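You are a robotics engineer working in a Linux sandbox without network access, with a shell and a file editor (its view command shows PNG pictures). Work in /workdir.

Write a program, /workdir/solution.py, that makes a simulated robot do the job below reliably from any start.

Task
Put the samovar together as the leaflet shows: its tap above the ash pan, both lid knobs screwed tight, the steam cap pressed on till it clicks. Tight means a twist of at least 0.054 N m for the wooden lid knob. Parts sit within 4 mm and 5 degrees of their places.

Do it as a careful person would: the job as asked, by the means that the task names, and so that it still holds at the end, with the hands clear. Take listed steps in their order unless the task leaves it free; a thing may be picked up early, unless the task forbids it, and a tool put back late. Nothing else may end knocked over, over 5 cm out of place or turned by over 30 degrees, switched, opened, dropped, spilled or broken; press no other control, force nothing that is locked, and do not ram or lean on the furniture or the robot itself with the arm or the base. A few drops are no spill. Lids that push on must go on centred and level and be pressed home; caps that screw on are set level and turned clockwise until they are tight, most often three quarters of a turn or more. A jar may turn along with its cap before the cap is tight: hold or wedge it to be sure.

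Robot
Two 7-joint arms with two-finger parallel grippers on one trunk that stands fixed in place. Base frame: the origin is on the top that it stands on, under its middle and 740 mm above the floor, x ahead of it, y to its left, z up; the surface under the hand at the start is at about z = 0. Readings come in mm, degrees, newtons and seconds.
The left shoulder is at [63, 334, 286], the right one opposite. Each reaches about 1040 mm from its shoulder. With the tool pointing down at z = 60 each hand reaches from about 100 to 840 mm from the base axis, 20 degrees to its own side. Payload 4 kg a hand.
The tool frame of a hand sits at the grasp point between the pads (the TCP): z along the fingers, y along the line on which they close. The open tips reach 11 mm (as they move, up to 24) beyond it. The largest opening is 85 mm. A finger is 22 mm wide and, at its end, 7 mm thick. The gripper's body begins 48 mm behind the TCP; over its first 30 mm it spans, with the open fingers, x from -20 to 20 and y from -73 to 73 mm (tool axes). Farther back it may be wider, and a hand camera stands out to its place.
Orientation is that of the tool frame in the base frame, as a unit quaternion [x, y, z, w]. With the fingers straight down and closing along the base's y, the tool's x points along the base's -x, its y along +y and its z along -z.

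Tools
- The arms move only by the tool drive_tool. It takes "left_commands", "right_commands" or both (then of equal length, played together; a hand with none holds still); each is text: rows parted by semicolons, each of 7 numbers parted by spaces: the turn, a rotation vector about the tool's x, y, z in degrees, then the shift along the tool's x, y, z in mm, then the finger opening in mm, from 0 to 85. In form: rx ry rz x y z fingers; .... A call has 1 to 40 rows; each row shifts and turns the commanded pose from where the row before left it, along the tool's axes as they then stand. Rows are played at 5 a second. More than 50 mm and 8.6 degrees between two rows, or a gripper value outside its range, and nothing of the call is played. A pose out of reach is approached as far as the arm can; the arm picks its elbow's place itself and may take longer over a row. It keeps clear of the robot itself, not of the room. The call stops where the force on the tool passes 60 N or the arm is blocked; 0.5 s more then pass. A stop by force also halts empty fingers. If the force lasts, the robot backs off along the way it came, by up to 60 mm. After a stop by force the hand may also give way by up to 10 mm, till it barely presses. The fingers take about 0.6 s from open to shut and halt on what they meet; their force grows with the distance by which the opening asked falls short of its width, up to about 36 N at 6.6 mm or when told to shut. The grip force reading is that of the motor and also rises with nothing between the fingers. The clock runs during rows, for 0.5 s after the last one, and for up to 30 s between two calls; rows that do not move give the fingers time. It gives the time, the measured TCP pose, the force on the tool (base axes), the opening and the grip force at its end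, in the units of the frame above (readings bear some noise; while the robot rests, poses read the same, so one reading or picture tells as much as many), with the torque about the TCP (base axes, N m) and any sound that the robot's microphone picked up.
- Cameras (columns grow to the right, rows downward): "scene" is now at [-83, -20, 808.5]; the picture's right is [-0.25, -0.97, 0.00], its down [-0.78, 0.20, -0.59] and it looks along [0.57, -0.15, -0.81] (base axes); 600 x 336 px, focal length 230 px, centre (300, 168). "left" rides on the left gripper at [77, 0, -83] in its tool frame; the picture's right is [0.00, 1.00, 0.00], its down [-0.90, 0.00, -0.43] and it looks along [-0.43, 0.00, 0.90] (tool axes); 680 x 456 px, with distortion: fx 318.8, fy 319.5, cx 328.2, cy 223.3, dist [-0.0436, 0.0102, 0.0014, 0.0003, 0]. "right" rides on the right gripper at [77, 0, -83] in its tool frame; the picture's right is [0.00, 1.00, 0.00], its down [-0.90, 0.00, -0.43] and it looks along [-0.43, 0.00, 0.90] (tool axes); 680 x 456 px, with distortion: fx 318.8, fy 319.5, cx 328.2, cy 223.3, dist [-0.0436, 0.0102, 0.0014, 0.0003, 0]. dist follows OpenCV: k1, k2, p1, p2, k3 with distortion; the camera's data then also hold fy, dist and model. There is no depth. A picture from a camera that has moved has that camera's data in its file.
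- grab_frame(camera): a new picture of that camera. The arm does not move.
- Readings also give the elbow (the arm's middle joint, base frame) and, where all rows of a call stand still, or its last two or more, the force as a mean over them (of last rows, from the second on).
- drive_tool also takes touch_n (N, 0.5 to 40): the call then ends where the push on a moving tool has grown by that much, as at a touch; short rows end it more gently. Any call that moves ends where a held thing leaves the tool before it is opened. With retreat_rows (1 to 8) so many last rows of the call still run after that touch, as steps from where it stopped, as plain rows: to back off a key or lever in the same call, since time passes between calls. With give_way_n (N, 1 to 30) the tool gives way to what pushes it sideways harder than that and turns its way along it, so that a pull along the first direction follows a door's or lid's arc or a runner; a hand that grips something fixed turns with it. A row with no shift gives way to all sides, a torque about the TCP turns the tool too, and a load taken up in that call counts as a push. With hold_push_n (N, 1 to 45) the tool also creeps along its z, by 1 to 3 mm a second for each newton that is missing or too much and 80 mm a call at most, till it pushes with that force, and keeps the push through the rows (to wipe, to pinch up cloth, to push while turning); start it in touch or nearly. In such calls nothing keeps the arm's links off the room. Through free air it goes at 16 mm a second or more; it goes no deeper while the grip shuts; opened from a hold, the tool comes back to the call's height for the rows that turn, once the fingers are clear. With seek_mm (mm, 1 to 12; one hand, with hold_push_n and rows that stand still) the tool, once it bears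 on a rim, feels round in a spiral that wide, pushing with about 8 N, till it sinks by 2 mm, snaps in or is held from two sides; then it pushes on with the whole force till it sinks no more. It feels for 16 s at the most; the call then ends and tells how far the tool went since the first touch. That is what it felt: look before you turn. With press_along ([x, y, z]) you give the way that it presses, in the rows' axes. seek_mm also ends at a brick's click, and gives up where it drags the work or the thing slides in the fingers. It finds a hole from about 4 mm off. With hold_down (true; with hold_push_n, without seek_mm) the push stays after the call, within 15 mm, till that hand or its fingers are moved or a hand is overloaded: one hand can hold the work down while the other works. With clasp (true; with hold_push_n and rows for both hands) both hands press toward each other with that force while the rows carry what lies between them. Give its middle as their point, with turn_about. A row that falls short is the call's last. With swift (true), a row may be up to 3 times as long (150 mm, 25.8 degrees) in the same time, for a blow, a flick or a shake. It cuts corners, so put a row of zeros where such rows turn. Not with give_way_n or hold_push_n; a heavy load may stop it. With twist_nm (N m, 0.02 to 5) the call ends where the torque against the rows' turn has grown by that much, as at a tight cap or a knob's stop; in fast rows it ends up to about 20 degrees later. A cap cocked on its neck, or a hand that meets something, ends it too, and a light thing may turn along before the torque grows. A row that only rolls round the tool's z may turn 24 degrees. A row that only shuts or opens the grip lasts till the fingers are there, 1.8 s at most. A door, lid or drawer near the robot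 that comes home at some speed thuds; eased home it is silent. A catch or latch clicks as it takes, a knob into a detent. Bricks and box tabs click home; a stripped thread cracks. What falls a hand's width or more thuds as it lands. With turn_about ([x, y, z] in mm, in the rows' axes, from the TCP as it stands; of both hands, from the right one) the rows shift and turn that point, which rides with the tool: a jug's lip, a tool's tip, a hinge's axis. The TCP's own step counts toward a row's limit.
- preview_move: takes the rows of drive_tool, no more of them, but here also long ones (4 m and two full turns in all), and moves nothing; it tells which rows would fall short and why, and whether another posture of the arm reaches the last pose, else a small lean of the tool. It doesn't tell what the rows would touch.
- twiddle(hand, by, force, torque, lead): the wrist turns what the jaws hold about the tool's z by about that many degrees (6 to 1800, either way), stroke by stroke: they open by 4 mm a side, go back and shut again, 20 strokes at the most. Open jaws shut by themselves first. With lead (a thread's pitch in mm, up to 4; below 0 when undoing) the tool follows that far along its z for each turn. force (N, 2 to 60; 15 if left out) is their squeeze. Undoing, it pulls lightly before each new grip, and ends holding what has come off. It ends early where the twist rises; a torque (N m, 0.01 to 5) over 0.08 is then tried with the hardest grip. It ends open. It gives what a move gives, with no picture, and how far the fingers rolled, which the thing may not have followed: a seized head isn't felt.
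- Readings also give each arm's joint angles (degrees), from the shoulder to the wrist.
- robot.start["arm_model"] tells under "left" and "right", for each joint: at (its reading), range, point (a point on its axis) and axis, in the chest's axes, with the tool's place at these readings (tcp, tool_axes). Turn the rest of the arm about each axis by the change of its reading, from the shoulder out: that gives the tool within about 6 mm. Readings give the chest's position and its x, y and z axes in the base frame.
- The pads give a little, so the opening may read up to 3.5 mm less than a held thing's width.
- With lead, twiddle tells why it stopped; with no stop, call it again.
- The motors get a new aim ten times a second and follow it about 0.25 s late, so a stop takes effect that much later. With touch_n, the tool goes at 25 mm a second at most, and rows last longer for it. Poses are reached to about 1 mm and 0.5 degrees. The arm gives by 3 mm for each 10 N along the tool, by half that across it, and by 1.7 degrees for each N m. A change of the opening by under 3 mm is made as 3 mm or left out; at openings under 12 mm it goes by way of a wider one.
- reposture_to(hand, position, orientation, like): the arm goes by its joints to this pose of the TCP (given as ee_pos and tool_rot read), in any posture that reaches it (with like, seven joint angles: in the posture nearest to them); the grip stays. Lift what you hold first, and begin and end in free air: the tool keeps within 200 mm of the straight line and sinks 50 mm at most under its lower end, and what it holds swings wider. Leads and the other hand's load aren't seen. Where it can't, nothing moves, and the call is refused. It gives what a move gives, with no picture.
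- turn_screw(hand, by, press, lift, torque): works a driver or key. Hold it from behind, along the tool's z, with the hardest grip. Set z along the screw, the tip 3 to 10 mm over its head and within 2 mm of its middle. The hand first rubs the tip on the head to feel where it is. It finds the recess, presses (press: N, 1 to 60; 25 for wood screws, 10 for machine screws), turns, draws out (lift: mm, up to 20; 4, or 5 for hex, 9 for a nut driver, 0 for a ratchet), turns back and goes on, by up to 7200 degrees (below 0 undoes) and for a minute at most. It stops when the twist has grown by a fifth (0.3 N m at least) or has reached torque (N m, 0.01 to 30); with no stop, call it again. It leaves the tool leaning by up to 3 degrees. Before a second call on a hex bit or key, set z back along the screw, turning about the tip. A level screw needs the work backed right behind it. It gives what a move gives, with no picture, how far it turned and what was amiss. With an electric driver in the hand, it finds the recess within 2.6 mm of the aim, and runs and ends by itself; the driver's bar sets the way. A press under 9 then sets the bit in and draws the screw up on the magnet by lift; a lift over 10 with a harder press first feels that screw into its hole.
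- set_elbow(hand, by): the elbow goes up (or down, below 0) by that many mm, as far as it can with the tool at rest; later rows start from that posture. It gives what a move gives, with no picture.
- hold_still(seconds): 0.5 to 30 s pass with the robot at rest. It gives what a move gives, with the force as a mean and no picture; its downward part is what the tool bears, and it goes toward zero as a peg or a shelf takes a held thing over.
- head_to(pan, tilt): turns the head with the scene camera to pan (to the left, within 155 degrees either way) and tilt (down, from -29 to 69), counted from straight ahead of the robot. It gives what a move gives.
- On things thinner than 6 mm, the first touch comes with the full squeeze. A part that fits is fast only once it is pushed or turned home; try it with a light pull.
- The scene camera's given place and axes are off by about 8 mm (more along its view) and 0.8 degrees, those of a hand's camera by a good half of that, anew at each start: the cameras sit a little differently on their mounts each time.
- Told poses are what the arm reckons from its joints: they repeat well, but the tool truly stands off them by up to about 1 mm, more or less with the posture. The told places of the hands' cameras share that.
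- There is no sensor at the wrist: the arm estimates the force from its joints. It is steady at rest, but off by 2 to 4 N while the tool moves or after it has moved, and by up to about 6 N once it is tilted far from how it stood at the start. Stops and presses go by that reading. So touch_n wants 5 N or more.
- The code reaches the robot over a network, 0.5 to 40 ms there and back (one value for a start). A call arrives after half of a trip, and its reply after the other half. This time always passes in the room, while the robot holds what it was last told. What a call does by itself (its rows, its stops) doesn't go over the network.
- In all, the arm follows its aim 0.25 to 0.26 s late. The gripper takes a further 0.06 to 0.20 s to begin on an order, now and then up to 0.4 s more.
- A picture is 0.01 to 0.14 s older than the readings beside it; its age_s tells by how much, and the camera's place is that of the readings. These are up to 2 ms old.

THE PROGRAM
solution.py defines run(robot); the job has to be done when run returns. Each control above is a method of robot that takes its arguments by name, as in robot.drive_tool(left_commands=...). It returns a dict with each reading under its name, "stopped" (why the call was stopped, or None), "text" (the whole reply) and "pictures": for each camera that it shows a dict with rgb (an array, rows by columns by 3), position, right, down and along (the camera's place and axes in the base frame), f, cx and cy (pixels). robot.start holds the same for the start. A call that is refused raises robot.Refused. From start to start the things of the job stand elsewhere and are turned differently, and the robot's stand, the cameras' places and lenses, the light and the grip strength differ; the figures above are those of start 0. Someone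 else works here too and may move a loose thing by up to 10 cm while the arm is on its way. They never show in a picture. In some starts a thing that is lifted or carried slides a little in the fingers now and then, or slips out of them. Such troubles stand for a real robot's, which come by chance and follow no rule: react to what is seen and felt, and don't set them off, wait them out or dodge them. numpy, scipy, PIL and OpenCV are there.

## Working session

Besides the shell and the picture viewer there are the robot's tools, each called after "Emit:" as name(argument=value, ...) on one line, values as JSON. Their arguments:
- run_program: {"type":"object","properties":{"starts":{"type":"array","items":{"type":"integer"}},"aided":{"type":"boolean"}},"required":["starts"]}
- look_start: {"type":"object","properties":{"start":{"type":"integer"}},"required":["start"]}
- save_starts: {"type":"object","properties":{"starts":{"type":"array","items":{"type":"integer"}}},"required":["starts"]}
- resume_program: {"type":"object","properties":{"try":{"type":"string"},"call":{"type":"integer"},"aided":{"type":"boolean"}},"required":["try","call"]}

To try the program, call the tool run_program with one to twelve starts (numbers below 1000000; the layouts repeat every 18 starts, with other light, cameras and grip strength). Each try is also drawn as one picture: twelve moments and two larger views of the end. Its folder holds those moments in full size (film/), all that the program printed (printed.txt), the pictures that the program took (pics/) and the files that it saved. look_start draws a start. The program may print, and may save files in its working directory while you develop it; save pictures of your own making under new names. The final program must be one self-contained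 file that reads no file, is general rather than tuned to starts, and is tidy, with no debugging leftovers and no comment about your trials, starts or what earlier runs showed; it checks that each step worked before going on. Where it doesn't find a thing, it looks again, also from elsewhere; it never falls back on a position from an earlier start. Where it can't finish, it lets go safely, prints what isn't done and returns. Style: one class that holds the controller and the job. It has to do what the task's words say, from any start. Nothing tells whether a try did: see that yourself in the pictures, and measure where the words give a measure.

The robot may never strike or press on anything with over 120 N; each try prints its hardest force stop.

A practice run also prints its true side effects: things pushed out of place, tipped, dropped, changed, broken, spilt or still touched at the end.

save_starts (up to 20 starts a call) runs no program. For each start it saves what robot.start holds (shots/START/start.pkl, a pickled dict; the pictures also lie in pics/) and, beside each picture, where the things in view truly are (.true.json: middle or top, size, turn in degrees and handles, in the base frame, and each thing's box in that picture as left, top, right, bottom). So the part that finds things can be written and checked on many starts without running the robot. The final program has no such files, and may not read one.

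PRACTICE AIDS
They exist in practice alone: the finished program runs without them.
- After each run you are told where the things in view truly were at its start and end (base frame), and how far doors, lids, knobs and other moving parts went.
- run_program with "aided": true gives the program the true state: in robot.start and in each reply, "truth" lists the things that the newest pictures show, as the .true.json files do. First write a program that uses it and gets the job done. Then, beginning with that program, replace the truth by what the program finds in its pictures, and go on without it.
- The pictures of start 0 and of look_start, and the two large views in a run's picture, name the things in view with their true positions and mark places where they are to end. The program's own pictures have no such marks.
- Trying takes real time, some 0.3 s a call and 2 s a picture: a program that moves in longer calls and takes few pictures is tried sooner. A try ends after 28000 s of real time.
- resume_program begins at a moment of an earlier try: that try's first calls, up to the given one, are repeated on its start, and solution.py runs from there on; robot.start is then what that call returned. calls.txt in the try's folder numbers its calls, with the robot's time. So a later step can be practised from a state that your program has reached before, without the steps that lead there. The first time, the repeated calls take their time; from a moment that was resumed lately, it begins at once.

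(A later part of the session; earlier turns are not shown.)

Emit:
run_program(starts=[360,361,362,363,364,365,366,367,368,369,370,371])

```text
start 360: the program ran to its end; ended at 1188 s after 618 calls; force stops 0; side effects: none; picture: runs/051_start360/film.png
truly, at the start (base frame, mm): samovar foot middle [506.0, -165.0, 42.0], turned 58.0 degrees; fire grate middle [609.0, -456.0, 22.0], turned 89.0 degrees; samovar boiler middle [449.0, -428.0, 71.0], turned 89.0 degrees; flue pipe middle [388.0, -564.0, 83.0], turned 89.0 degrees; boiler lid middle [445.0, 39.0, 19.0], turned 90.0 degrees; teapot crown middle [575.0, 13.0, 29.0], turned 90.0 degrees; porcelain teapot middle [521.0, 193.0, 41.0], turned 180.0 degrees; tea strainer middle [646.0, 172.0, 29.0], turned 90.0 degrees; teapot lid middle [400.0, 194.0, 23.0], turned 90.0 degrees; ash pan middle [610.0, -351.0, 21.0], turned 89.0 degrees; tap plug middle [485.0, -569.0, 35.0], turned 89.0 degrees; wooden lid knob middle [650.0, -13.0, 21.0], turned 90.0 degrees; wooden lid knob middle [650.0, 42.0, 21.0], turned 90.0 degrees; steam cap middle [651.0, 97.0, 17.0], turned 90.0 degrees; boiler board middle [501.0, -454.0, 11.0], turned 89.0 degrees; samovar leaflet middle [206.0, 71.0, 133.0], turned 93.0 degrees
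truly, at the end (base frame, mm): samovar foot middle [506.0, -165.0, 42.0], turned 58.0 degrees; fire grate middle [505.0, -165.0, 76.0], turned 129.0 degrees; samovar boiler middle [528.0, -179.0, 135.0], turned 57.0 degrees; flue pipe middle [505.0, -165.0, 167.0], turned 147.0 degrees; boiler lid middle [505.0, -165.0, 201.0], turned 59.0 degrees; teapot crown middle [505.0, -165.0, 249.0], turned 90.0 degrees; porcelain teapot middle [505.0, -165.0, 295.0], turned 60.0 degrees; tea strainer middle [506.0, -164.0, 317.0], turned 60.0 degrees; teapot lid middle [506.0, -164.0, 346.0], turned 60.0 degrees; ash pan middle [521.0, -176.0, 33.0], turned 58.0 degrees; tap plug middle [585.0, -215.0, 128.0], turned 58.0 degrees; wooden lid knob middle [481.0, -205.0, 216.0], turned 58.0 degrees; wooden lid knob middle [529.0, -124.0, 216.0], turned 97.0 degrees; steam cap middle [467.0, -142.0, 212.0], turned 127.0 degrees; teal t-shirt middle [184.0, -661.0, 31.0], its own corners (two of the hem, then the upper outer ends) [[150.0, -633.0, 2.0], [208.0, -644.0, 1.0], [270.0, -629.0, 1.0], [136.0, -698.0, 1.0]], the middle of its top edge [241.0, -676.0, 22.0], 20% lying open; boiler board middle [501.0, -454.0, 11.0], turned 89.0 degrees
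Setback with the right knob: it is not where it was.
The samovar is assembled.

start 361: the program ran to its end; ended at 1117 s after 596 calls; force stops 0; side effects: none; picture: runs/051_start361/film.png
truly, at the start (base frame, mm): samovar foot middle [503.0, -195.0, 42.0], turned 73.0 degrees; fire grate middle [608.0, -451.0, 22.0], turned 91.0 degrees; samovar boiler middle [447.0, -428.0, 71.0], turned 91.0 degrees; flue pipe middle [389.0, -566.0, 83.0], turned 91.0 degrees; boiler lid middle [439.0, 22.0, 19.0], turned 89.0 degrees; teapot crown middle [568.0, -4.0, 29.0], turned 89.0 degrees; porcelain teapot middle [515.0, 176.0, 41.0], turned 179.0 degrees; tea strainer middle [640.0, 155.0, 29.0], turned 89.0 degrees; teapot lid middle [394.0, 177.0, 23.0], turned 89.0 degrees; ash pan middle [605.0, -346.0, 21.0], turned 91.0 degrees; tap plug middle [486.0, -568.0, 35.0], turned 91.0 degrees; wooden lid knob middle [643.0, -30.0, 21.0], turned 89.0 degrees; wooden lid knob middle [644.0, 25.0, 21.0], turned 89.0 degrees; steam cap middle [644.0, 80.0, 17.0], turned 89.0 degrees; boiler board middle [500.0, -453.0, 11.0], turned 91.0 degrees; samovar leaflet middle [228.0, 56.0, 133.0], turned 89.0 degrees
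truly, at the end (base frame, mm): samovar foot middle [503.0, -195.0, 42.0], turned 73.0 degrees; fire grate middle [502.0, -195.0, 76.0], turned 109.0 degrees; samovar boiler middle [528.0, -202.0, 135.0], turned 73.0 degrees; flue pipe middle [502.0, -194.0, 167.0], turned 160.0 degrees; boiler lid middle [503.0, -194.0, 201.0], turned 70.0 degrees; teapot crown middle [502.0, -194.0, 249.0], turned 71.0 degrees; porcelain teapot middle [502.0, -194.0, 295.0], turned 72.0 degrees; tea strainer middle [501.0, -194.0, 317.0], turned 72.0 degrees; teapot lid middle [501.0, -194.0, 346.0], turned 42.0 degrees; ash pan middle [521.0, -201.0, 33.0], turned 73.0 degrees; tap plug middle [593.0, -222.0, 128.0], turned 73.0 degrees; wooden lid knob middle [487.0, -238.0, 216.0], turned 122.0 degrees; wooden lid knob middle [518.0, -149.0, 216.0], turned 100.0 degrees; steam cap middle [461.0, -179.0, 212.0], turned 0.0 degrees; teal t-shirt middle [184.0, -661.0, 31.0], its own corners (two of the hem, then the upper outer ends) [[150.0, -633.0, 2.0], [208.0, -644.0, 1.0], [270.0, -629.0, 1.0], [136.0, -698.0, 1.0]], the middle of its top edge [241.0, -676.0, 22.0], 20% lying open; boiler board middle [500.0, -453.0, 11.0], turned 91.0 degrees
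Setback with the left knob: it is not where it was.
The samovar is assembled.

start 362: the program ran to its end; ended at 1095 s after 582 calls; force stops 0; side effects: none; picture: runs/051_start362/film.png
truly, at the start (base frame, mm): samovar foot middle [474.0, -212.0, 42.0], turned 100.0 degrees; fire grate middle [614.0, -462.0, 22.0], turned 90.0 degrees; samovar boiler middle [453.0, -437.0, 71.0], turned 90.0 degrees; flue pipe middle [394.0, -575.0, 83.0], turned 90.0 degrees; boiler lid middle [443.0, 16.0, 19.0], turned 90.0 degrees; teapot crown middle [573.0, -9.0, 29.0], turned 90.0 degrees; porcelain teapot middle [519.0, 171.0, 41.0], turned 180.0 degrees; tea strainer middle [643.0, 151.0, 29.0], turned 90.0 degrees; teapot lid middle [397.0, 171.0, 23.0], turned 90.0 degrees; ash pan middle [613.0, -357.0, 21.0], turned 90.0 degrees; tap plug middle [491.0, -577.0, 35.0], turned 90.0 degrees; wooden lid knob middle [648.0, -34.0, 21.0], turned 90.0 degrees; wooden lid knob middle [648.0, 21.0, 21.0], turned 90.0 degrees; steam cap middle [648.0, 76.0, 17.0], turned 90.0 degrees; teapot board middle [523.0, 91.0, 4.0], turned 90.0 degrees; boiler board middle [506.0, -462.0, 11.0], turned 90.0 degrees
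truly, at the end (base frame, mm): samovar foot middle [484.0, -215.0, 42.0], turned 91.0 degrees; fire grate middle [484.0, -215.0, 76.0], turned 123.0 degrees; samovar boiler middle [512.0, -212.0, 135.0], turned 94.0 degrees; boiler lid middle [486.0, -214.0, 201.0], turned 94.0 degrees; teapot crown middle [486.0, -214.0, 249.0], turned 61.0 degrees; porcelain teapot middle [485.0, -214.0, 295.0], turned 91.0 degrees; tea strainer middle [484.0, -214.0, 317.0], turned 61.0 degrees; teapot lid middle [484.0, -214.0, 346.0], turned 61.0 degrees; ash pan middle [503.0, -214.0, 33.0], turned 91.0 degrees; wooden lid knob middle [489.0, -261.0, 216.0], turned 25.0 degrees; wooden lid knob middle [483.0, -167.0, 216.0], turned 113.0 degrees; steam cap middle [442.0, -217.0, 212.0], turned 24.0 degrees; teal t-shirt middle [184.0, -661.0, 31.0], its own corners (two of the hem, then the upper outer ends) [[150.0, -633.0, 2.0], [208.0, -644.0, 1.0], [270.0, -629.0, 1.0], [136.0, -698.0, 1.0]], the middle of its top edge [241.0, -676.0, 22.0], 20% lying open; boiler board middle [506.0, -462.0, 11.0], turned 90.0 degrees
The samovar is assembled.

start 363: the program ran to its end; ended at 1156 s after 604 calls; force stops 0; side effects: none; picture: runs/051_start363/film.png
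truly, at the start (base frame, mm): samovar foot middle [511.0, -157.0, 42.0], turned 94.0 degrees; fire grate middle [616.0, -458.0, 22.0], turned 88.0 degrees; samovar boiler middle [456.0, -427.0, 71.0], turned 88.0 degrees; flue pipe middle [392.0, -562.0, 83.0], turned 88.0 degrees; boiler lid middle [435.0, 15.0, 19.0], turned 90.0 degrees; teapot crown middle [565.0, -10.0, 29.0], turned 90.0 degrees; porcelain teapot middle [510.0, 170.0, 41.0], turned 180.0 degrees; tea strainer middle [635.0, 150.0, 29.0], turned 90.0 degrees; teapot lid middle [389.0, 170.0, 23.0], turned 90.0 degrees; ash pan middle [619.0, -353.0, 21.0], turned 88.0 degrees; tap plug middle [489.0, -568.0, 35.0], turned 88.0 degrees; wooden lid knob middle [640.0, -35.0, 21.0], turned 90.0 degrees; wooden lid knob middle [640.0, 20.0, 21.0], turned 90.0 degrees; steam cap middle [640.0, 75.0, 17.0], turned 90.0 degrees; boiler board middle [508.0, -454.0, 11.0], turned 88.0 degrees; samovar leaflet middle [235.0, 95.0, 133.0], turned 88.0 degrees
truly, at the end (base frame, mm): samovar foot middle [511.0, -157.0, 42.0], turned 94.0 degrees; fire grate middle [511.0, -156.0, 76.0], turned 130.0 degrees; samovar boiler middle [537.0, -154.0, 135.0], turned 94.0 degrees; flue pipe middle [510.0, -156.0, 167.0], turned 161.0 degrees; boiler lid middle [511.0, -156.0, 201.0], turned 94.0 degrees; teapot crown middle [510.0, -156.0, 249.0], turned 64.0 degrees; porcelain teapot middle [510.0, -157.0, 295.0], turned 95.0 degrees; tea strainer middle [510.0, -156.0, 317.0], turned 94.0 degrees; teapot lid middle [510.0, -157.0, 346.0], turned 63.0 degrees; ash pan middle [530.0, -156.0, 33.0], turned 94.0 degrees; tap plug middle [605.0, -149.0, 128.0], turned 94.0 degrees; wooden lid knob middle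 [514.0, -203.0, 216.0], turned 23.0 degrees; wooden lid knob middle [508.0, -109.0, 216.0], turned 114.0 degrees; steam cap middle [467.0, -159.0, 212.0], turned 22.0 degrees; teal t-shirt middle [184.0, -661.0, 31.0], its own corners (two of the hem, then the upper outer ends) [[150.0, -633.0, 2.0], [208.0, -644.0, 1.0], [270.0, -629.0, 1.0], [136.0, -698.0, 1.0]], the middle of its top edge [241.0, -676.0, 22.0], 20% lying open; boiler board middle [508.0, -454.0, 11.0], turned 88.0 degrees
Setback with the right knob: it is not where it was.
The samovar is assembled.

start 364: the program ran to its end; ended at 1177 s after 639 calls; force stops 0; side effects: none; picture: runs/051_start364/film.png
truly, at the start (base frame, mm): samovar foot middle [502.0, -197.0, 42.0], turned 104.0 degrees; fire grate middle [615.0, -466.0, 22.0], turned 87.0 degrees; samovar boiler middle [456.0, -433.0, 71.0], turned 87.0 degrees; flue pipe middle [390.0, -567.0, 83.0], turned 87.0 degrees; boiler lid middle [449.0, 22.0, 19.0], turned 91.0 degrees; teapot crown middle [580.0, -1.0, 29.0], turned 91.0 degrees; porcelain teapot middle [522.0, 178.0, 41.0], turned -179.0 degrees; tea strainer middle [648.0, 160.0, 29.0], turned 91.0 degrees; teapot lid middle [401.0, 176.0, 23.0], turned 91.0 degrees; ash pan middle [620.0, -361.0, 21.0], turned 87.0 degrees; tap plug middle [487.0, -575.0, 35.0], turned 87.0 degrees; wooden lid knob middle [655.0, -25.0, 21.0], turned 91.0 degrees; wooden lid knob middle [654.0, 30.0, 21.0], turned 91.0 degrees; steam cap middle [654.0, 85.0, 17.0], turned 91.0 degrees; boiler board middle [508.0, -460.0, 11.0], turned 87.0 degrees; samovar leaflet middle [236.0, 68.0, 133.0], turned 91.0 degrees
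truly, at the end (base frame, mm): samovar foot middle [502.0, -197.0, 42.0], turned 104.0 degrees; fire grate middle [502.0, -197.0, 76.0], turned 140.0 degrees; samovar boiler middle [527.0, -191.0, 135.0], turned 103.0 degrees; boiler lid middle [501.0, -197.0, 201.0], turned 103.0 degrees; teapot crown middle [500.0, -197.0, 249.0], turned 79.0 degrees; porcelain teapot middle [501.0, -197.0, 295.0], turned 103.0 degrees; tea strainer middle [502.0, -196.0, 317.0], turned 74.0 degrees; teapot lid middle [501.0, -196.0, 346.0], turned 44.0 degrees; ash pan middle [520.0, -192.0, 33.0], turned 104.0 degrees; wooden lid knob middle [511.0, -243.0, 216.0], turned 32.0 degrees; wooden lid knob middle [490.0, -151.0, 216.0], turned 40.0 degrees; steam cap middle [458.0, -207.0, 212.0], turned 42.0 degrees; teal t-shirt middle [184.0, -661.0, 31.0], its own corners (two of the hem, then the upper outer ends) [[150.0, -633.0, 2.0], [208.0, -644.0, 1.0], [270.0, -629.0, 1.0], [136.0, -698.0, 1.0]], the middle of its top edge [241.0, -676.0, 22.0], 20% lying open; boiler board middle [508.0, -460.0, 11.0], turned 87.0 degrees
Setback with the grate: it slipped out of the fingers.
The samovar is assembled.

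start 365: the program ran to its end; ended at 1131 s after 592 calls; force stops 0; side effects: none; picture: runs/051_start365/film.png
truly, at the start (base frame, mm): samovar foot middle [378.0, 84.0, 42.0], turned 56.0 degrees; fire grate middle [268.0, -197.0, 22.0], turned 46.0 degrees; samovar boiler middle [171.0, -66.0, 71.0], turned 46.0 degrees; flue pipe middle [33.0, -122.0, 83.0], turned 46.0 degrees; boiler lid middle [469.0, 257.0, 19.0], turned 52.0 degrees; teapot crown middle [556.0, 157.0, 29.0], turned 52.0 degrees; porcelain teapot middle [624.0, 332.0, 41.0], turned 142.0 degrees; tea strainer middle [710.0, 239.0, 29.0], turned 52.0 degrees; teapot lid middle [529.0, 407.0, 23.0], turned 52.0 degrees; ash pan middle [341.0, -121.0, 21.0], turned 46.0 degrees; tap plug middle [100.0, -192.0, 35.0], turned 46.0 degrees; wooden lid knob middle [599.0, 91.0, 21.0], turned 52.0 degrees; wooden lid knob middle [634.0, 134.0, 21.0], turned 52.0 degrees; steam cap middle [668.0, 177.0, 17.0], turned 52.0 degrees; teapot board middle [579.0, 267.0, 4.0], turned 52.0 degrees; samovar leaflet middle [374.0, 519.0, 133.0], turned 43.0 degrees
truly, at the end (base frame, mm): samovar foot middle [378.0, 84.0, 42.0], turned 56.0 degrees; samovar boiler middle [399.0, 69.0, 135.0], turned 54.0 degrees; flue pipe middle [377.0, 85.0, 167.0], turned 98.0 degrees; boiler lid middle [377.0, 84.0, 201.0], turned 55.0 degrees; teapot crown middle [378.0, 86.0, 249.0], turned 18.0 degrees; porcelain teapot middle [379.0, 85.0, 295.0], turned 56.0 degrees; tea strainer middle [379.0, 86.0, 317.0], turned 18.0 degrees; teapot lid middle [380.0, 86.0, 346.0], turned 18.0 degrees; ash pan middle [393.0, 73.0, 33.0], turned 56.0 degrees; tap plug middle [454.0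, 30.0, 128.0], turned 55.0 degrees; wooden lid knob middle [351.0, 46.0, 216.0], turned 17.0 degrees; wooden lid knob middle [404.0, 123.0, 216.0], turned -8.0 degrees; steam cap middle [341.0, 109.0, 212.0], turned -15.0 degrees; samovar leaflet middle [374.0, 519.0, 133.0], turned 43.0 degrees
The samovar is assembled.

start 366: the program ran to its end; ended at 1335 s after 729 calls; force stops 0; side effects: none; picture: runs/051_start366/film.png
truly, at the start (base frame, mm): samovar foot middle [474.0, -153.0, 42.0], turned 97.0 degrees; fire grate middle [611.0, -449.0, 22.0], turned 91.0 degrees; samovar boiler middle [450.0, -426.0, 71.0], turned 91.0 degrees; flue pipe middle [392.0, -564.0, 83.0], turned 91.0 degrees; boiler lid middle [443.0, 37.0, 19.0], turned 88.0 degrees; teapot crown middle [572.0, 6.0, 29.0], turned 88.0 degrees; porcelain teapot middle [524.0, 188.0, 41.0], turned 178.0 degrees; tea strainer middle [648.0, 163.0, 29.0], turned 88.0 degrees; teapot lid middle [403.0, 193.0, 23.0], turned 88.0 degrees; ash pan middle [608.0, -344.0, 21.0], turned 91.0 degrees; tap plug middle [489.0, -566.0, 35.0], turned 91.0 degrees; wooden lid knob middle [646.0, -22.0, 21.0], turned 88.0 degrees; wooden lid knob middle [648.0, 33.0, 21.0], turned 88.0 degrees; steam cap middle [650.0, 88.0, 17.0], turned 88.0 degrees; teapot board middle [526.0, 108.0, 4.0], turned 88.0 degrees; boiler board middle [503.0, -450.0, 11.0], turned 91.0 degrees
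truly, at the end (base frame, mm): samovar foot middle [472.0, -163.0, 42.0], turned 87.0 degrees; fire grate middle [472.0, -164.0, 76.0], turned 124.0 degrees; samovar boiler middle [498.0, -166.0, 135.0], turned 86.0 degrees; flue pipe middle [471.0, -164.0, 167.0], turned 145.0 degrees; boiler lid middle [472.0, -164.0, 201.0], turned 87.0 degrees; teapot crown middle [471.0, -164.0, 249.0], turned 56.0 degrees; porcelain teapot middle [472.0, -163.0, 295.0], turned 87.0 degrees; tea strainer middle [472.0, -162.0, 317.0], turned 85.0 degrees; teapot lid middle [473.0, -162.0, 346.0], turned 55.0 degrees; ash pan middle [491.0, -164.0, 33.0], turned 87.0 degrees; wooden lid knob middle [469.0, -211.0, 216.0], turned 66.0 degrees; wooden lid knob middle [475.0, -117.0, 216.0], turned 111.0 degrees; steam cap middle [428.0, -162.0, 212.0], turned 158.0 degrees; teal t-shirt middle [184.0, -661.0, 31.0], its own corners (two of the hem, then the upper outer ends) [[150.0, -633.0, 2.0], [208.0, -644.0, 1.0], [270.0, -629.0, 1.0], [136.0, -698.0, 1.0]], the middle of its top edge [241.0, -676.0, 22.0], 20% lying open; boiler board middle [503.0, -450.0, 11.0], turned 91.0 degrees
Setback with the boiler: it does not sit right.
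The samovar is assembled.

start 367: the program ran to its end; ended at 1143 s after 644 calls; force stops 0; side effects: none; picture: runs/051_start367/film.png
truly, at the start (base frame, mm): samovar foot middle [472.0, -209.0, 42.0], turned 88.0 degrees; fire grate middle [626.0, -457.0, 22.0], turned 88.0 degrees; samovar boiler middle [466.0, -427.0, 71.0], turned 88.0 degrees; flue pipe middle [402.0, -562.0, 83.0], turned 88.0 degrees; boiler lid middle [435.0, 15.0, 19.0], turned 90.0 degrees; teapot crown middle [565.0, -10.0, 29.0], turned 90.0 degrees; porcelain teapot middle [510.0, 170.0, 41.0], turned 180.0 degrees; tea strainer middle [635.0, 150.0, 29.0], turned 90.0 degrees; teapot lid middle [389.0, 170.0, 23.0], turned 90.0 degrees; ash pan middle [628.0, -352.0, 21.0], turned 88.0 degrees; tap plug middle [499.0, -568.0, 35.0], turned 88.0 degrees; wooden lid knob middle [640.0, -35.0, 21.0], turned 90.0 degrees; wooden lid knob middle [640.0, 20.0, 21.0], turned 90.0 degrees; steam cap middle [640.0, 75.0, 17.0], turned 90.0 degrees; teapot board middle [515.0, 90.0, 4.0], turned 90.0 degrees; boiler board middle [518.0, -453.0, 11.0], turned 88.0 degrees
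truly, at the end (base frame, mm): samovar foot middle [472.0, -209.0, 42.0], turned 88.0 degrees; fire grate middle [472.0, -209.0, 76.0], turned 123.0 degrees; samovar boiler middle [499.0, -211.0, 135.0], turned 87.0 degrees; flue pipe middle [472.0, -209.0, 167.0], turned 148.0 degrees; boiler lid middle [472.0, -209.0, 201.0], turned 87.0 degrees; teapot crown middle [472.0, -209.0, 249.0], turned 58.0 degrees; porcelain teapot middle [472.0, -209.0, 295.0], turned 88.0 degrees; tea strainer middle [471.0, -209.0, 317.0], turned 58.0 degrees; teapot lid middle [471.0, -209.0, 346.0], turned 58.0 degrees; ash pan middle [491.0, -210.0, 33.0], turned 88.0 degrees; wooden lid knob middle [470.0, -256.0, 216.0], turned 18.0 degrees; wooden lid knob middle [474.0, -162.0, 216.0], turned 110.0 degrees; steam cap middle [428.0, -207.0, 212.0], turned 62.0 degrees; teal t-shirt middle [184.0, -661.0, 31.0], its own corners (two of the hem, then the upper outer ends) [[150.0, -633.0, 2.0], [208.0, -644.0, 1.0], [270.0, -629.0, 1.0], [136.0, -698.0, 1.0]], the middle of its top edge [241.0, -676.0, 22.0], 20% lying open; boiler board middle [518.0, -453.0, 11.0], turned 88.0 degrees
The samovar is assembled.

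start 368: the program ran to its end; ended at 1143 s after 608 calls; force stops 0; side effects: none; picture: runs/051_start368/film.png
truly, at the start (base frame, mm): samovar foot middle [502.0, -192.0, 42.0], turned 99.0 degrees; fire grate middle [618.0, -449.0, 22.0], turned 95.0 degrees; samovar boiler middle [456.0, -438.0, 71.0], turned 95.0 degrees; flue pipe middle [408.0, -579.0, 83.0], turned 95.0 degrees; boiler lid middle [435.0, 15.0, 19.0], turned 90.0 degrees; teapot crown middle [565.0, -10.0, 29.0], turned 90.0 degrees; porcelain teapot middle [510.0, 170.0, 41.0], turned 180.0 degrees; tea strainer middle [635.0, 150.0, 29.0], turned 90.0 degrees; teapot lid middle [389.0, 170.0, 23.0], turned 90.0 degrees; ash pan middle [608.0, -345.0, 21.0], turned 95.0 degrees; tap plug middle [505.0, -574.0, 35.0], turned 95.0 degrees; wooden lid knob middle [640.0, -35.0, 21.0], turned 90.0 degrees; wooden lid knob middle [640.0, 20.0, 21.0], turned 90.0 degrees; steam cap middle [640.0, 75.0, 17.0], turned 90.0 degrees; boiler board middle [511.0, -458.0, 11.0], turned 95.0 degrees; samovar leaflet middle [227.0, 79.0, 133.0], turned 86.0 degrees
truly, at the end (base frame, mm): samovar foot middle [502.0, -187.0, 42.0], turned 100.0 degrees; fire grate middle [501.0, -186.0, 76.0], turned 132.0 degrees; samovar boiler middle [528.0, -182.0, 135.0], turned 100.0 degrees; flue pipe middle [501.0, -187.0, 167.0], turned 167.0 degrees; boiler lid middle [501.0, -187.0, 201.0], turned 100.0 degrees; teapot crown middle [502.0, -187.0, 249.0], turned 70.0 degrees; porcelain teapot middle [501.0, -188.0, 295.0], turned 100.0 degrees; tea strainer middle [502.0, -188.0, 317.0], turned 70.0 degrees; teapot lid middle [502.0, -188.0, 346.0], turned 40.0 degrees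; ash pan middle [522.0, -182.0, 33.0], turned 101.0 degrees; tap plug middle [595.0, -171.0, 128.0], turned 100.0 degrees; wooden lid knob middle [510.0, -233.0, 216.0], turned 33.0 degrees; wooden lid knob middle [493.0, -141.0, 216.0], turned 37.0 degrees; steam cap middle [458.0, -195.0, 212.0], turned 34.0 degrees; teal t-shirt middle [184.0, -661.0, 31.0], its own corners (two of the hem, then the upper outer ends) [[150.0, -633.0, 2.0], [208.0, -644.0, 1.0], [270.0, -629.0, 1.0], [136.0, -698.0, 1.0]], the middle of its top edge [241.0, -676.0, 22.0], 20% lying open; boiler board middle [511.0, -458.0, 11.0], turned 95.0 degrees
Setback with the tap plug: it stands a little differently than was thought.
The samovar is assembled.

start 369: the program ran to its end; ended at 745 s after 402 calls; force stops 0; side effects: none; picture: runs/051_start369/film.png
truly, at the start (base frame, mm): samovar foot middle [464.0, -176.0, 42.0], turned 68.0 degrees; fire grate middle [612.0, -452.0, 22.0], turned 92.0 degrees; samovar boiler middle [451.0, -432.0, 71.0], turned 92.0 degrees; flue pipe middle [396.0, -571.0, 83.0], turned 92.0 degrees; boiler lid middle [440.0, 23.0, 19.0], turned 92.0 degrees; teapot crown middle [571.0, 3.0, 29.0], turned 92.0 degrees; porcelain teapot middle [510.0, 181.0, 41.0], turned -178.0 degrees; tea strainer middle [635.0, 165.0, 29.0], turned 92.0 degrees; teapot lid middle [389.0, 176.0, 23.0], turned 92.0 degrees; ash pan middle [608.0, -347.0, 21.0], turned 92.0 degrees; tap plug middle [493.0, -571.0, 35.0], turned 92.0 degrees; wooden lid knob middle [647.0, -19.0, 21.0], turned 92.0 degrees; wooden lid knob middle [645.0, 35.0, 21.0], turned 92.0 degrees; steam cap middle [643.0, 90.0, 17.0], turned 92.0 degrees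; boiler board middle [504.0, -455.0, 11.0], turned 92.0 degrees; samovar leaflet middle [199.0, 64.0, 133.0], turned 93.0 degrees
truly, at the end (base frame, mm): samovar foot middle [464.0, -176.0, 42.0], turned 68.0 degrees; samovar boiler middle [489.0, -185.0, 135.0], turned 69.0 degrees; flue pipe middle [463.0, -175.0, 167.0], turned 156.0 degrees; boiler lid middle [363.0, -40.0, 16.0], turned 42.0 degrees; teapot crown middle [571.0, 3.0, 29.0], turned 92.0 degrees; porcelain teapot middle [510.0, 180.0, 41.0], turned -178.0 degrees; tea strainer middle [635.0, 165.0, 29.0], turned 92.0 degrees; teapot lid middle [389.0, 176.0, 23.0], turned 92.0 degrees; tap plug middle [552.0, -209.0, 128.0], turned 69.0 degrees; wooden lid knob middle [647.0, -19.0, 21.0], turned 92.0 degrees; wooden lid knob middle [645.0, 35.0, 21.0], turned 92.0 degrees; steam cap middle [643.0, 90.0, 17.0], turned 92.0 degrees; teal t-shirt middle [184.0, -661.0, 31.0], its own corners (two of the hem, then the upper outer ends) [[150.0, -633.0, 2.0], [208.0, -644.0, 1.0], [270.0, -629.0, 1.0], [136.0, -698.0, 1.0]], the middle of its top edge [241.0, -676.0, 22.0], 20% lying open; boiler board middle [504.0, -455.0, 11.0], turned 92.0 degrees
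Setback with the tap plug: it stands a little differently than was thought.
Setback with the lid: the load met something.
Setback with the lid: it slipped out of the fingers.
Setback with the lid: it is not where it was.
Setback with the lid: the fingers met something.
Setback with the lid: it is not where it was.
Stopped: the lid cannot be found.
Not done: the lid is not on, the steam cap is not on, the left knob is not on, the right knob is not on, the crown is not on, the teapot is not on, the strainer is not on, the teapot lid is not on.

start 370: the program ran to its end; ended at 1062 s after 550 calls; force stops 0; side effects: none; picture: runs/051_start370/film.png
truly, at the start (base frame, mm): samovar foot middle [484.0, -212.0, 42.0], turned 90.0 degrees; fire grate middle [623.0, -450.0, 22.0], turned 90.0 degrees; samovar boiler middle [462.0, -425.0, 71.0], turned 90.0 degrees; flue pipe middle [403.0, -562.0, 83.0], turned 90.0 degrees; boiler lid middle [435.0, 15.0, 19.0], turned 90.0 degrees; teapot crown middle [565.0, -10.0, 29.0], turned 90.0 degrees; porcelain teapot middle [510.0, 170.0, 41.0], turned -180.0 degrees; tea strainer middle [635.0, 150.0, 29.0], turned 90.0 degrees; teapot lid middle [389.0, 170.0, 23.0], turned 90.0 degrees; ash pan middle [622.0, -345.0, 21.0], turned 90.0 degrees; tap plug middle [500.0, -565.0, 35.0], turned 90.0 degrees; wooden lid knob middle [640.0, -35.0, 21.0], turned 90.0 degrees; wooden lid knob middle [640.0, 20.0, 21.0], turned 90.0 degrees; steam cap middle [640.0, 75.0, 17.0], turned 90.0 degrees; boiler board middle [515.0, -450.0, 11.0], turned 90.0 degrees; samovar leaflet middle [201.0, 59.0, 133.0], turned 92.0 degrees
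truly, at the end (base frame, mm): samovar foot middle [484.0, -212.0, 42.0], turned 90.0 degrees; fire grate middle [485.0, -212.0, 76.0], turned 125.0 degrees; samovar boiler middle [512.0, -211.0, 135.0], turned 91.0 degrees; flue pipe middle [485.0, -211.0, 167.0], turned 154.0 degrees; boiler lid middle [485.0, -211.0, 201.0], turned 92.0 degrees; teapot crown middle [484.0, -211.0, 249.0], turned 59.0 degrees; porcelain teapot middle [485.0, -211.0, 295.0], turned 90.0 degrees; tea strainer middle [486.0, -212.0, 317.0], turned 59.0 degrees; teapot lid middle [485.0, -212.0, 346.0], turned 60.0 degrees; ash pan middle [503.0, -212.0, 33.0], turned 90.0 degrees; wooden lid knob middle [487.0, -258.0, 216.0], turned 22.0 degrees; wooden lid knob middle [484.0, -164.0, 216.0], turned 115.0 degrees; steam cap middle [441.0, -212.0, 212.0], turned 23.0 degrees; teal t-shirt middle [184.0, -661.0, 31.0], its own corners (two of the hem, then the upper outer ends) [[150.0, -633.0, 2.0], [208.0, -644.0, 1.0], [270.0, -629.0, 1.0], [136.0, -698.0, 1.0]], the middle of its top edge [241.0, -676.0, 22.0], 20% lying open; boiler board middle [515.0, -450.0, 11.0], turned 90.0 degrees
The samovar is assembled.

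start 371: the program ran to its end; ended at 982 s after 393 calls; force stops 0; side effects: hw sam boiler on the floor; picture: runs/051_start371/film.png
truly, at the start (base frame, mm): samovar foot middle [516.0, -187.0, 42.0], turned 87.0 degrees; fire grate middle [613.0, -456.0, 22.0], turned 89.0 degrees; samovar boiler middle [453.0, -430.0, 71.0], turned 89.0 degrees; flue pipe middle [392.0, -566.0, 83.0], turned 89.0 degrees; boiler lid middle [435.0, 15.0, 19.0], turned 90.0 degrees; teapot crown middle [565.0, -10.0, 29.0], turned 90.0 degrees; porcelain teapot middle [510.0, 170.0, 41.0], turned 180.0 degrees; tea strainer middle [635.0, 150.0, 29.0], turned 90.0 degrees; teapot lid middle [389.0, 170.0, 23.0], turned 90.0 degrees; ash pan middle [613.0, -351.0, 21.0], turned 89.0 degrees; tap plug middle [489.0, -570.0, 35.0], turned 89.0 degrees; wooden lid knob middle [640.0, -35.0, 21.0], turned 90.0 degrees; wooden lid knob middle [640.0, 20.0, 21.0], turned 90.0 degrees; steam cap middle [640.0, 75.0, 17.0], turned 90.0 degrees; boiler board middle [505.0, -455.0, 11.0], turned 89.0 degrees; samovar leaflet middle [227.0, 57.0, 133.0], turned 89.0 degrees
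truly, at the end (base frame, mm): samovar foot middle [508.0, -196.0, 42.0], turned 97.0 degrees; fire grate middle [508.0, -196.0, 76.0], turned 139.0 degrees; flue pipe middle [392.0, -566.0, 83.0], turned 89.0 degrees; boiler lid middle [435.0, 15.0, 19.0], turned 90.0 degrees; teapot crown middle [565.0, -10.0, 29.0], turned 90.0 degrees; porcelain teapot middle [510.0, 170.0, 41.0], turned 180.0 degrees; tea strainer middle [635.0, 150.0, 29.0], turned 90.0 degrees; teapot lid middle [389.0, 170.0, 23.0], turned 90.0 degrees; ash pan middle [528.0, -194.0, 33.0], turned 97.0 degrees; tap plug middle [425.0, -429.0, 35.0], turned -94.0 degrees; wooden lid knob middle [640.0, -35.0, 21.0], turned 90.0 degrees; wooden lid knob middle [640.0, 20.0, 21.0], turned 90.0 degrees; steam cap middle [640.0, 75.0, 17.0], turned 90.0 degrees; teal t-shirt middle [184.0, -661.0, 31.0], its own corners (two of the hem, then the upper outer ends) [[150.0, -633.0, 2.0], [208.0, -644.0, 1.0], [270.0, -629.0, 1.0], [136.0, -698.0, 1.0]], the middle of its top edge [241.0, -676.0, 22.0], 20% lying open; boiler board middle [505.0, -455.0, 11.0], turned 89.0 degrees
Setback with the tap plug: nothing bears it.
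Setback with the tap plug: it is not where it was.
Setback with the tap plug: its base is not where it was.
Setback with the tap plug: it is not on its seat.
Stopped: the boiler cannot be found.
Not done: the boiler is not on, the tap plug is not on, the flue pipe is not on, the lid is not on, the steam cap is not on, the left knob is not on, the right knob is not on, the crown is not on, the teapot is not on, the strainer is not on, the teapot lid is not on.
```

```bash
cd /workdir && ls runs/051_start371 && head -c 600 runs/051_start371/calls.txt && cat pv.py && ls runs/051_start371/pics | grep png | tr '\n' ' ' | cut -c1-1500
```

```text
calls.txt
film
film.png
pics
printed.txt
solution.py
1 2.4 s drive_tool
2 6.3 s drive_tool
3 11.4 s reposture_to
4 12.2 s drive_tool
5 13.7 s reposture_to
6 14.4 s drive_tool
7 14.4 s grab_frame
8 17.5 s drive_tool
9 17.5 s grab_frame
10 20.5 s drive_tool
11 20.5 s grab_frame
12 23.5 s drive_tool
13 23.5 s grab_frame
14 25.7 s drive_tool
15 31.6 s reposture_to
16 32.3 s drive_tool
17 35.1 s drive_tool
18 36.5 s reposture_to
19 37.2 s drive_tool
20 37.3 s grab_frame
21 40.2 s drive_tool
22 40.3 s grab_frame
23 43.2 s drive_tool
24 43.2 s grab_frame
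25 46.2 s drive_tool
26 46.2 s grab_frame
27 48.8 s reposture_to
28 49.5 s drive_tool
29 49.5 s gra"""pv.py RUN FROM TO [scale] : pictures of a final-file run by call number"""
import sys,glob,cv2,numpy as np,dat
def pics(run):
    ns=[int(l.split()[0]) for l in open(f'runs/{run}/calls.txt') if 'grab_frame' in l]
    fs=sorted([f for f in glob.glob(f'runs/{run}/pics/*.png') if not f.split('/')[-1].startswith('000_') and 'scene' not in f],key=lambda f:int(f.split('/')[-1].split('_')[0]))
    return dict(zip(ns,fs))
if __name__=='__main__':
    k=float(sys.argv[4]) if len(sys.argv)>4 else .5; ims=[]
    for n,f in pics(sys.argv[1]).items():
        if int(sys.argv[2])<=n<=int(sys.argv[3]):
            im=cv2.resize(cv2.imread(f)[::-1,::-1],None,fx=k,fy=k,interpolation=cv2.INTER_AREA); cv2.putText(im,str(n),(2,14),0,.5,(0,0,255),2); ims.append(im)
    cv2.imwrite('pics/a.png',dat.tile(ims,1400))
000_left.png 000_right.png 000_scene.png 009_left.png 012_left.png 014_left.png 017_left.png 026_right.png 028_right.png 031_right.png 033_right.png 037_right.png 039_right.png 042_right.png 044_right.png 048_right.png 050_right.png 053_right.png 055_right.png 059_right.png 061_right.png 064_right.png 066_right.png 071_right.png 076_right.png 079_right.png 084_right.png 088_right.png 092_right.png 094_right.png 097_right.png 100_right.png 103_right.png 107_right.png 113_right.png 117_right.png 121_right.png 123_right.png 128_right.png 130_right.png 132_right.png 135_right.png 140_right.png 144_right.png 148_right.png 151_right.png 155_right.png 157_right.png 159_right.png 162_right.png 169_right.png 173_right.png 178_right.png 182_right.png 187_right.png 191_right.png 193_right.png 197_right.png 199_right.png 203_right.png 206_right.png 211_right.png 220_right.png 224_right.png 227_right.png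 229_right.png 231_right.png 235_right.png 240_right.png 244_right.png 249_right.png 256_right.png 266_right.png 270_right.png 272_right.png 278_right.png 280_right.png 284_right.png 295_right.png 299_right.png 303_right.png 307_right.png 312_right.png 316_right.png 321_right.png 323_right.png 325_right.png 327_right.png 331_right.png 333_right.png 335_right.png 337_right.png 341_right.png 343_right.png 345_right.png 347_right.png 351_right.png 353_right.png 355_right.png 357_right.png 361_right.png 363_right.png 365_right.png 367_right.png 371_right.png 373_right.png 375_right.png 377_rig
```

View /workdir/runs/051_start371/film.png

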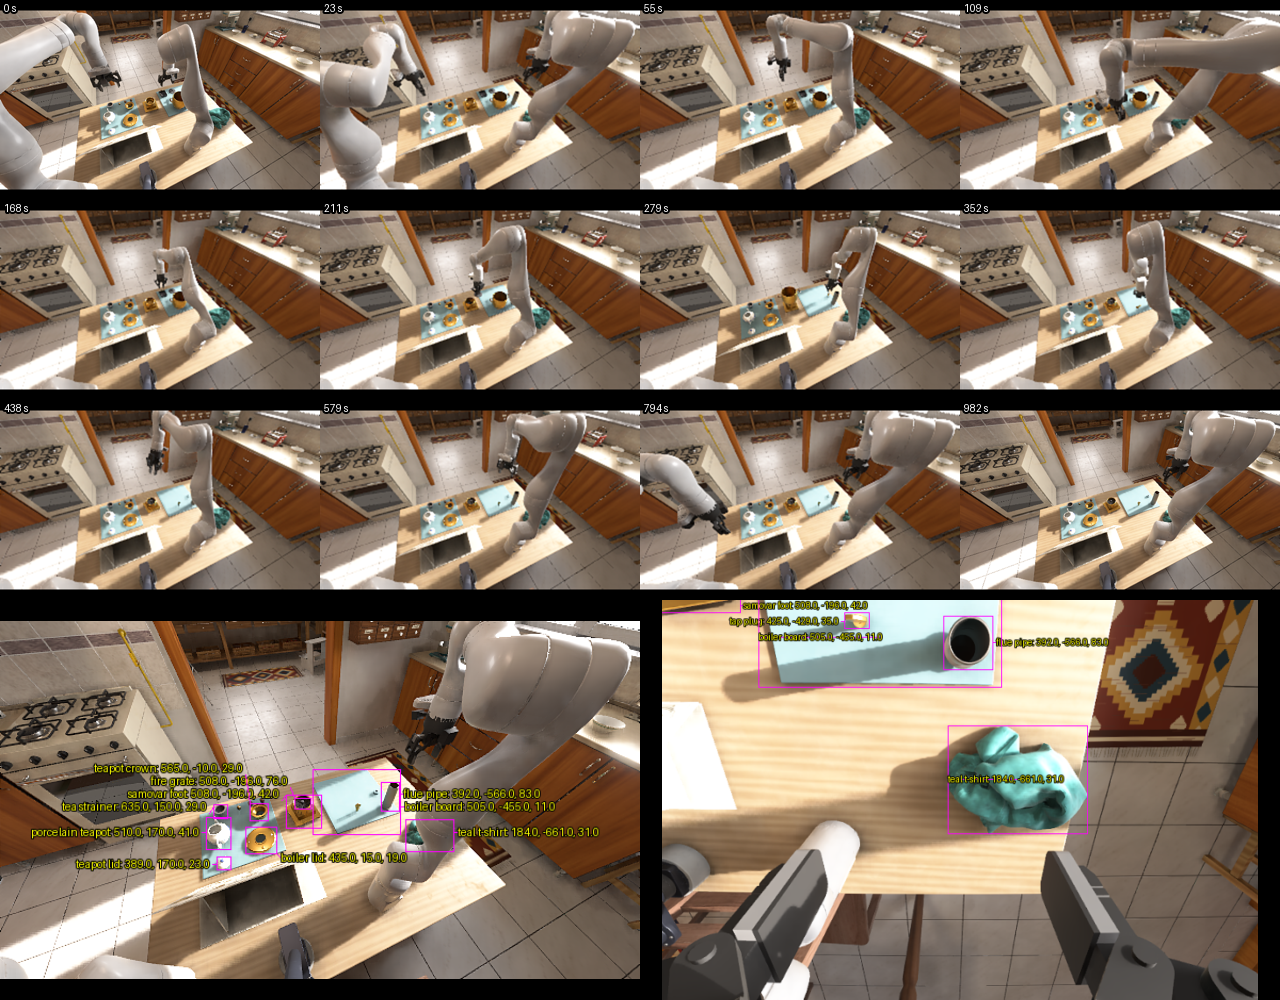

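```bash
cd /workdir && awk '$1>=95 && $1<=245 {printf "%s:%s%s ", $1, substr($4,1,2), ($4=="grab_frame"? "("$2")":"")}' runs/051_start371/calls.txt; python pv.py 051_start371 97 240 0.41
```

```text
95:re 96:dr 97:gr(201.5) 98:dr 99:dr 100:dr 101:gr(205.8) 102:dr 103:gr(207.5) 104:re 105:re 106:dr 107:gr(211.2) 108:dr 109:gr(213.1) 110:dr 111:gr(214.9) 112:dr 113:dr 114:gr(220.4) 115:dr 116:dr 117:dr 118:gr(224.3) 119:re 120:re 121:dr 122:gr(229.2) 123:dr 124:dr 125:dr 126:gr(234.3) 127:dr 128:gr(236.1) 129:re 130:re 131:dr 132:gr(240.4) 133:dr 134:gr(242.8) 135:dr 136:gr(244.9) 137:dr 138:dr 139:gr(248.1) 140:dr 141:dr 142:dr 143:re 144:dr 145:gr(254.8) 146:dr 147:re 148:dr 149:gr(260.2) 150:dr 151:re 152:dr 153:gr(266.8) 154:dr 155:re 156:dr 157:gr(272.9) 158:re 159:re 160:dr 161:gr(279.8) 162:dr 163:dr 164:dr 165:gr(284.9) 166:dr 167:gr(286.5) 168:re 169:re 170:dr 171:gr(291.7) 172:dr 173:gr(293.3) 174:dr 175:dr 176:gr(297.3) 177:dr 178:dr 179:gr(302.8) 180:dr 181:re 182:re 183:dr 184:gr(310.3) 185:dr 186:dr 187:dr 188:dr 189:dr 190:re 191:dr 192:gr(320.2) 193:dr 194:re 195:dr 196:gr(327.7) 197:dr 198:gr(330.6) 199:dr 200:gr(333.6) 201:dr 202:gr(336.6) 203:dr 204:re 205:dr 206:gr(347.2) 207:dr 208:re 209:dr 210:gr(356.8) 211:dr 212:re 213:dr 214:gr(367.4) 215:dr 216:dr 217:dr 218:gr(371.8) 219:dr 220:re 221:dr 222:re 223:re 224:dr 225:gr(385.6) 226:dr 227:dr 228:dr 229:dr 230:dr 231:re 232:re 233:dr 234:gr(399.9) 235:dr 236:dr 237:dr 238:gr(405.0) 239:dr 240:gr(406.6) 241:dr 242:re 243:re 244:dr 245:gr(416.7) 
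```

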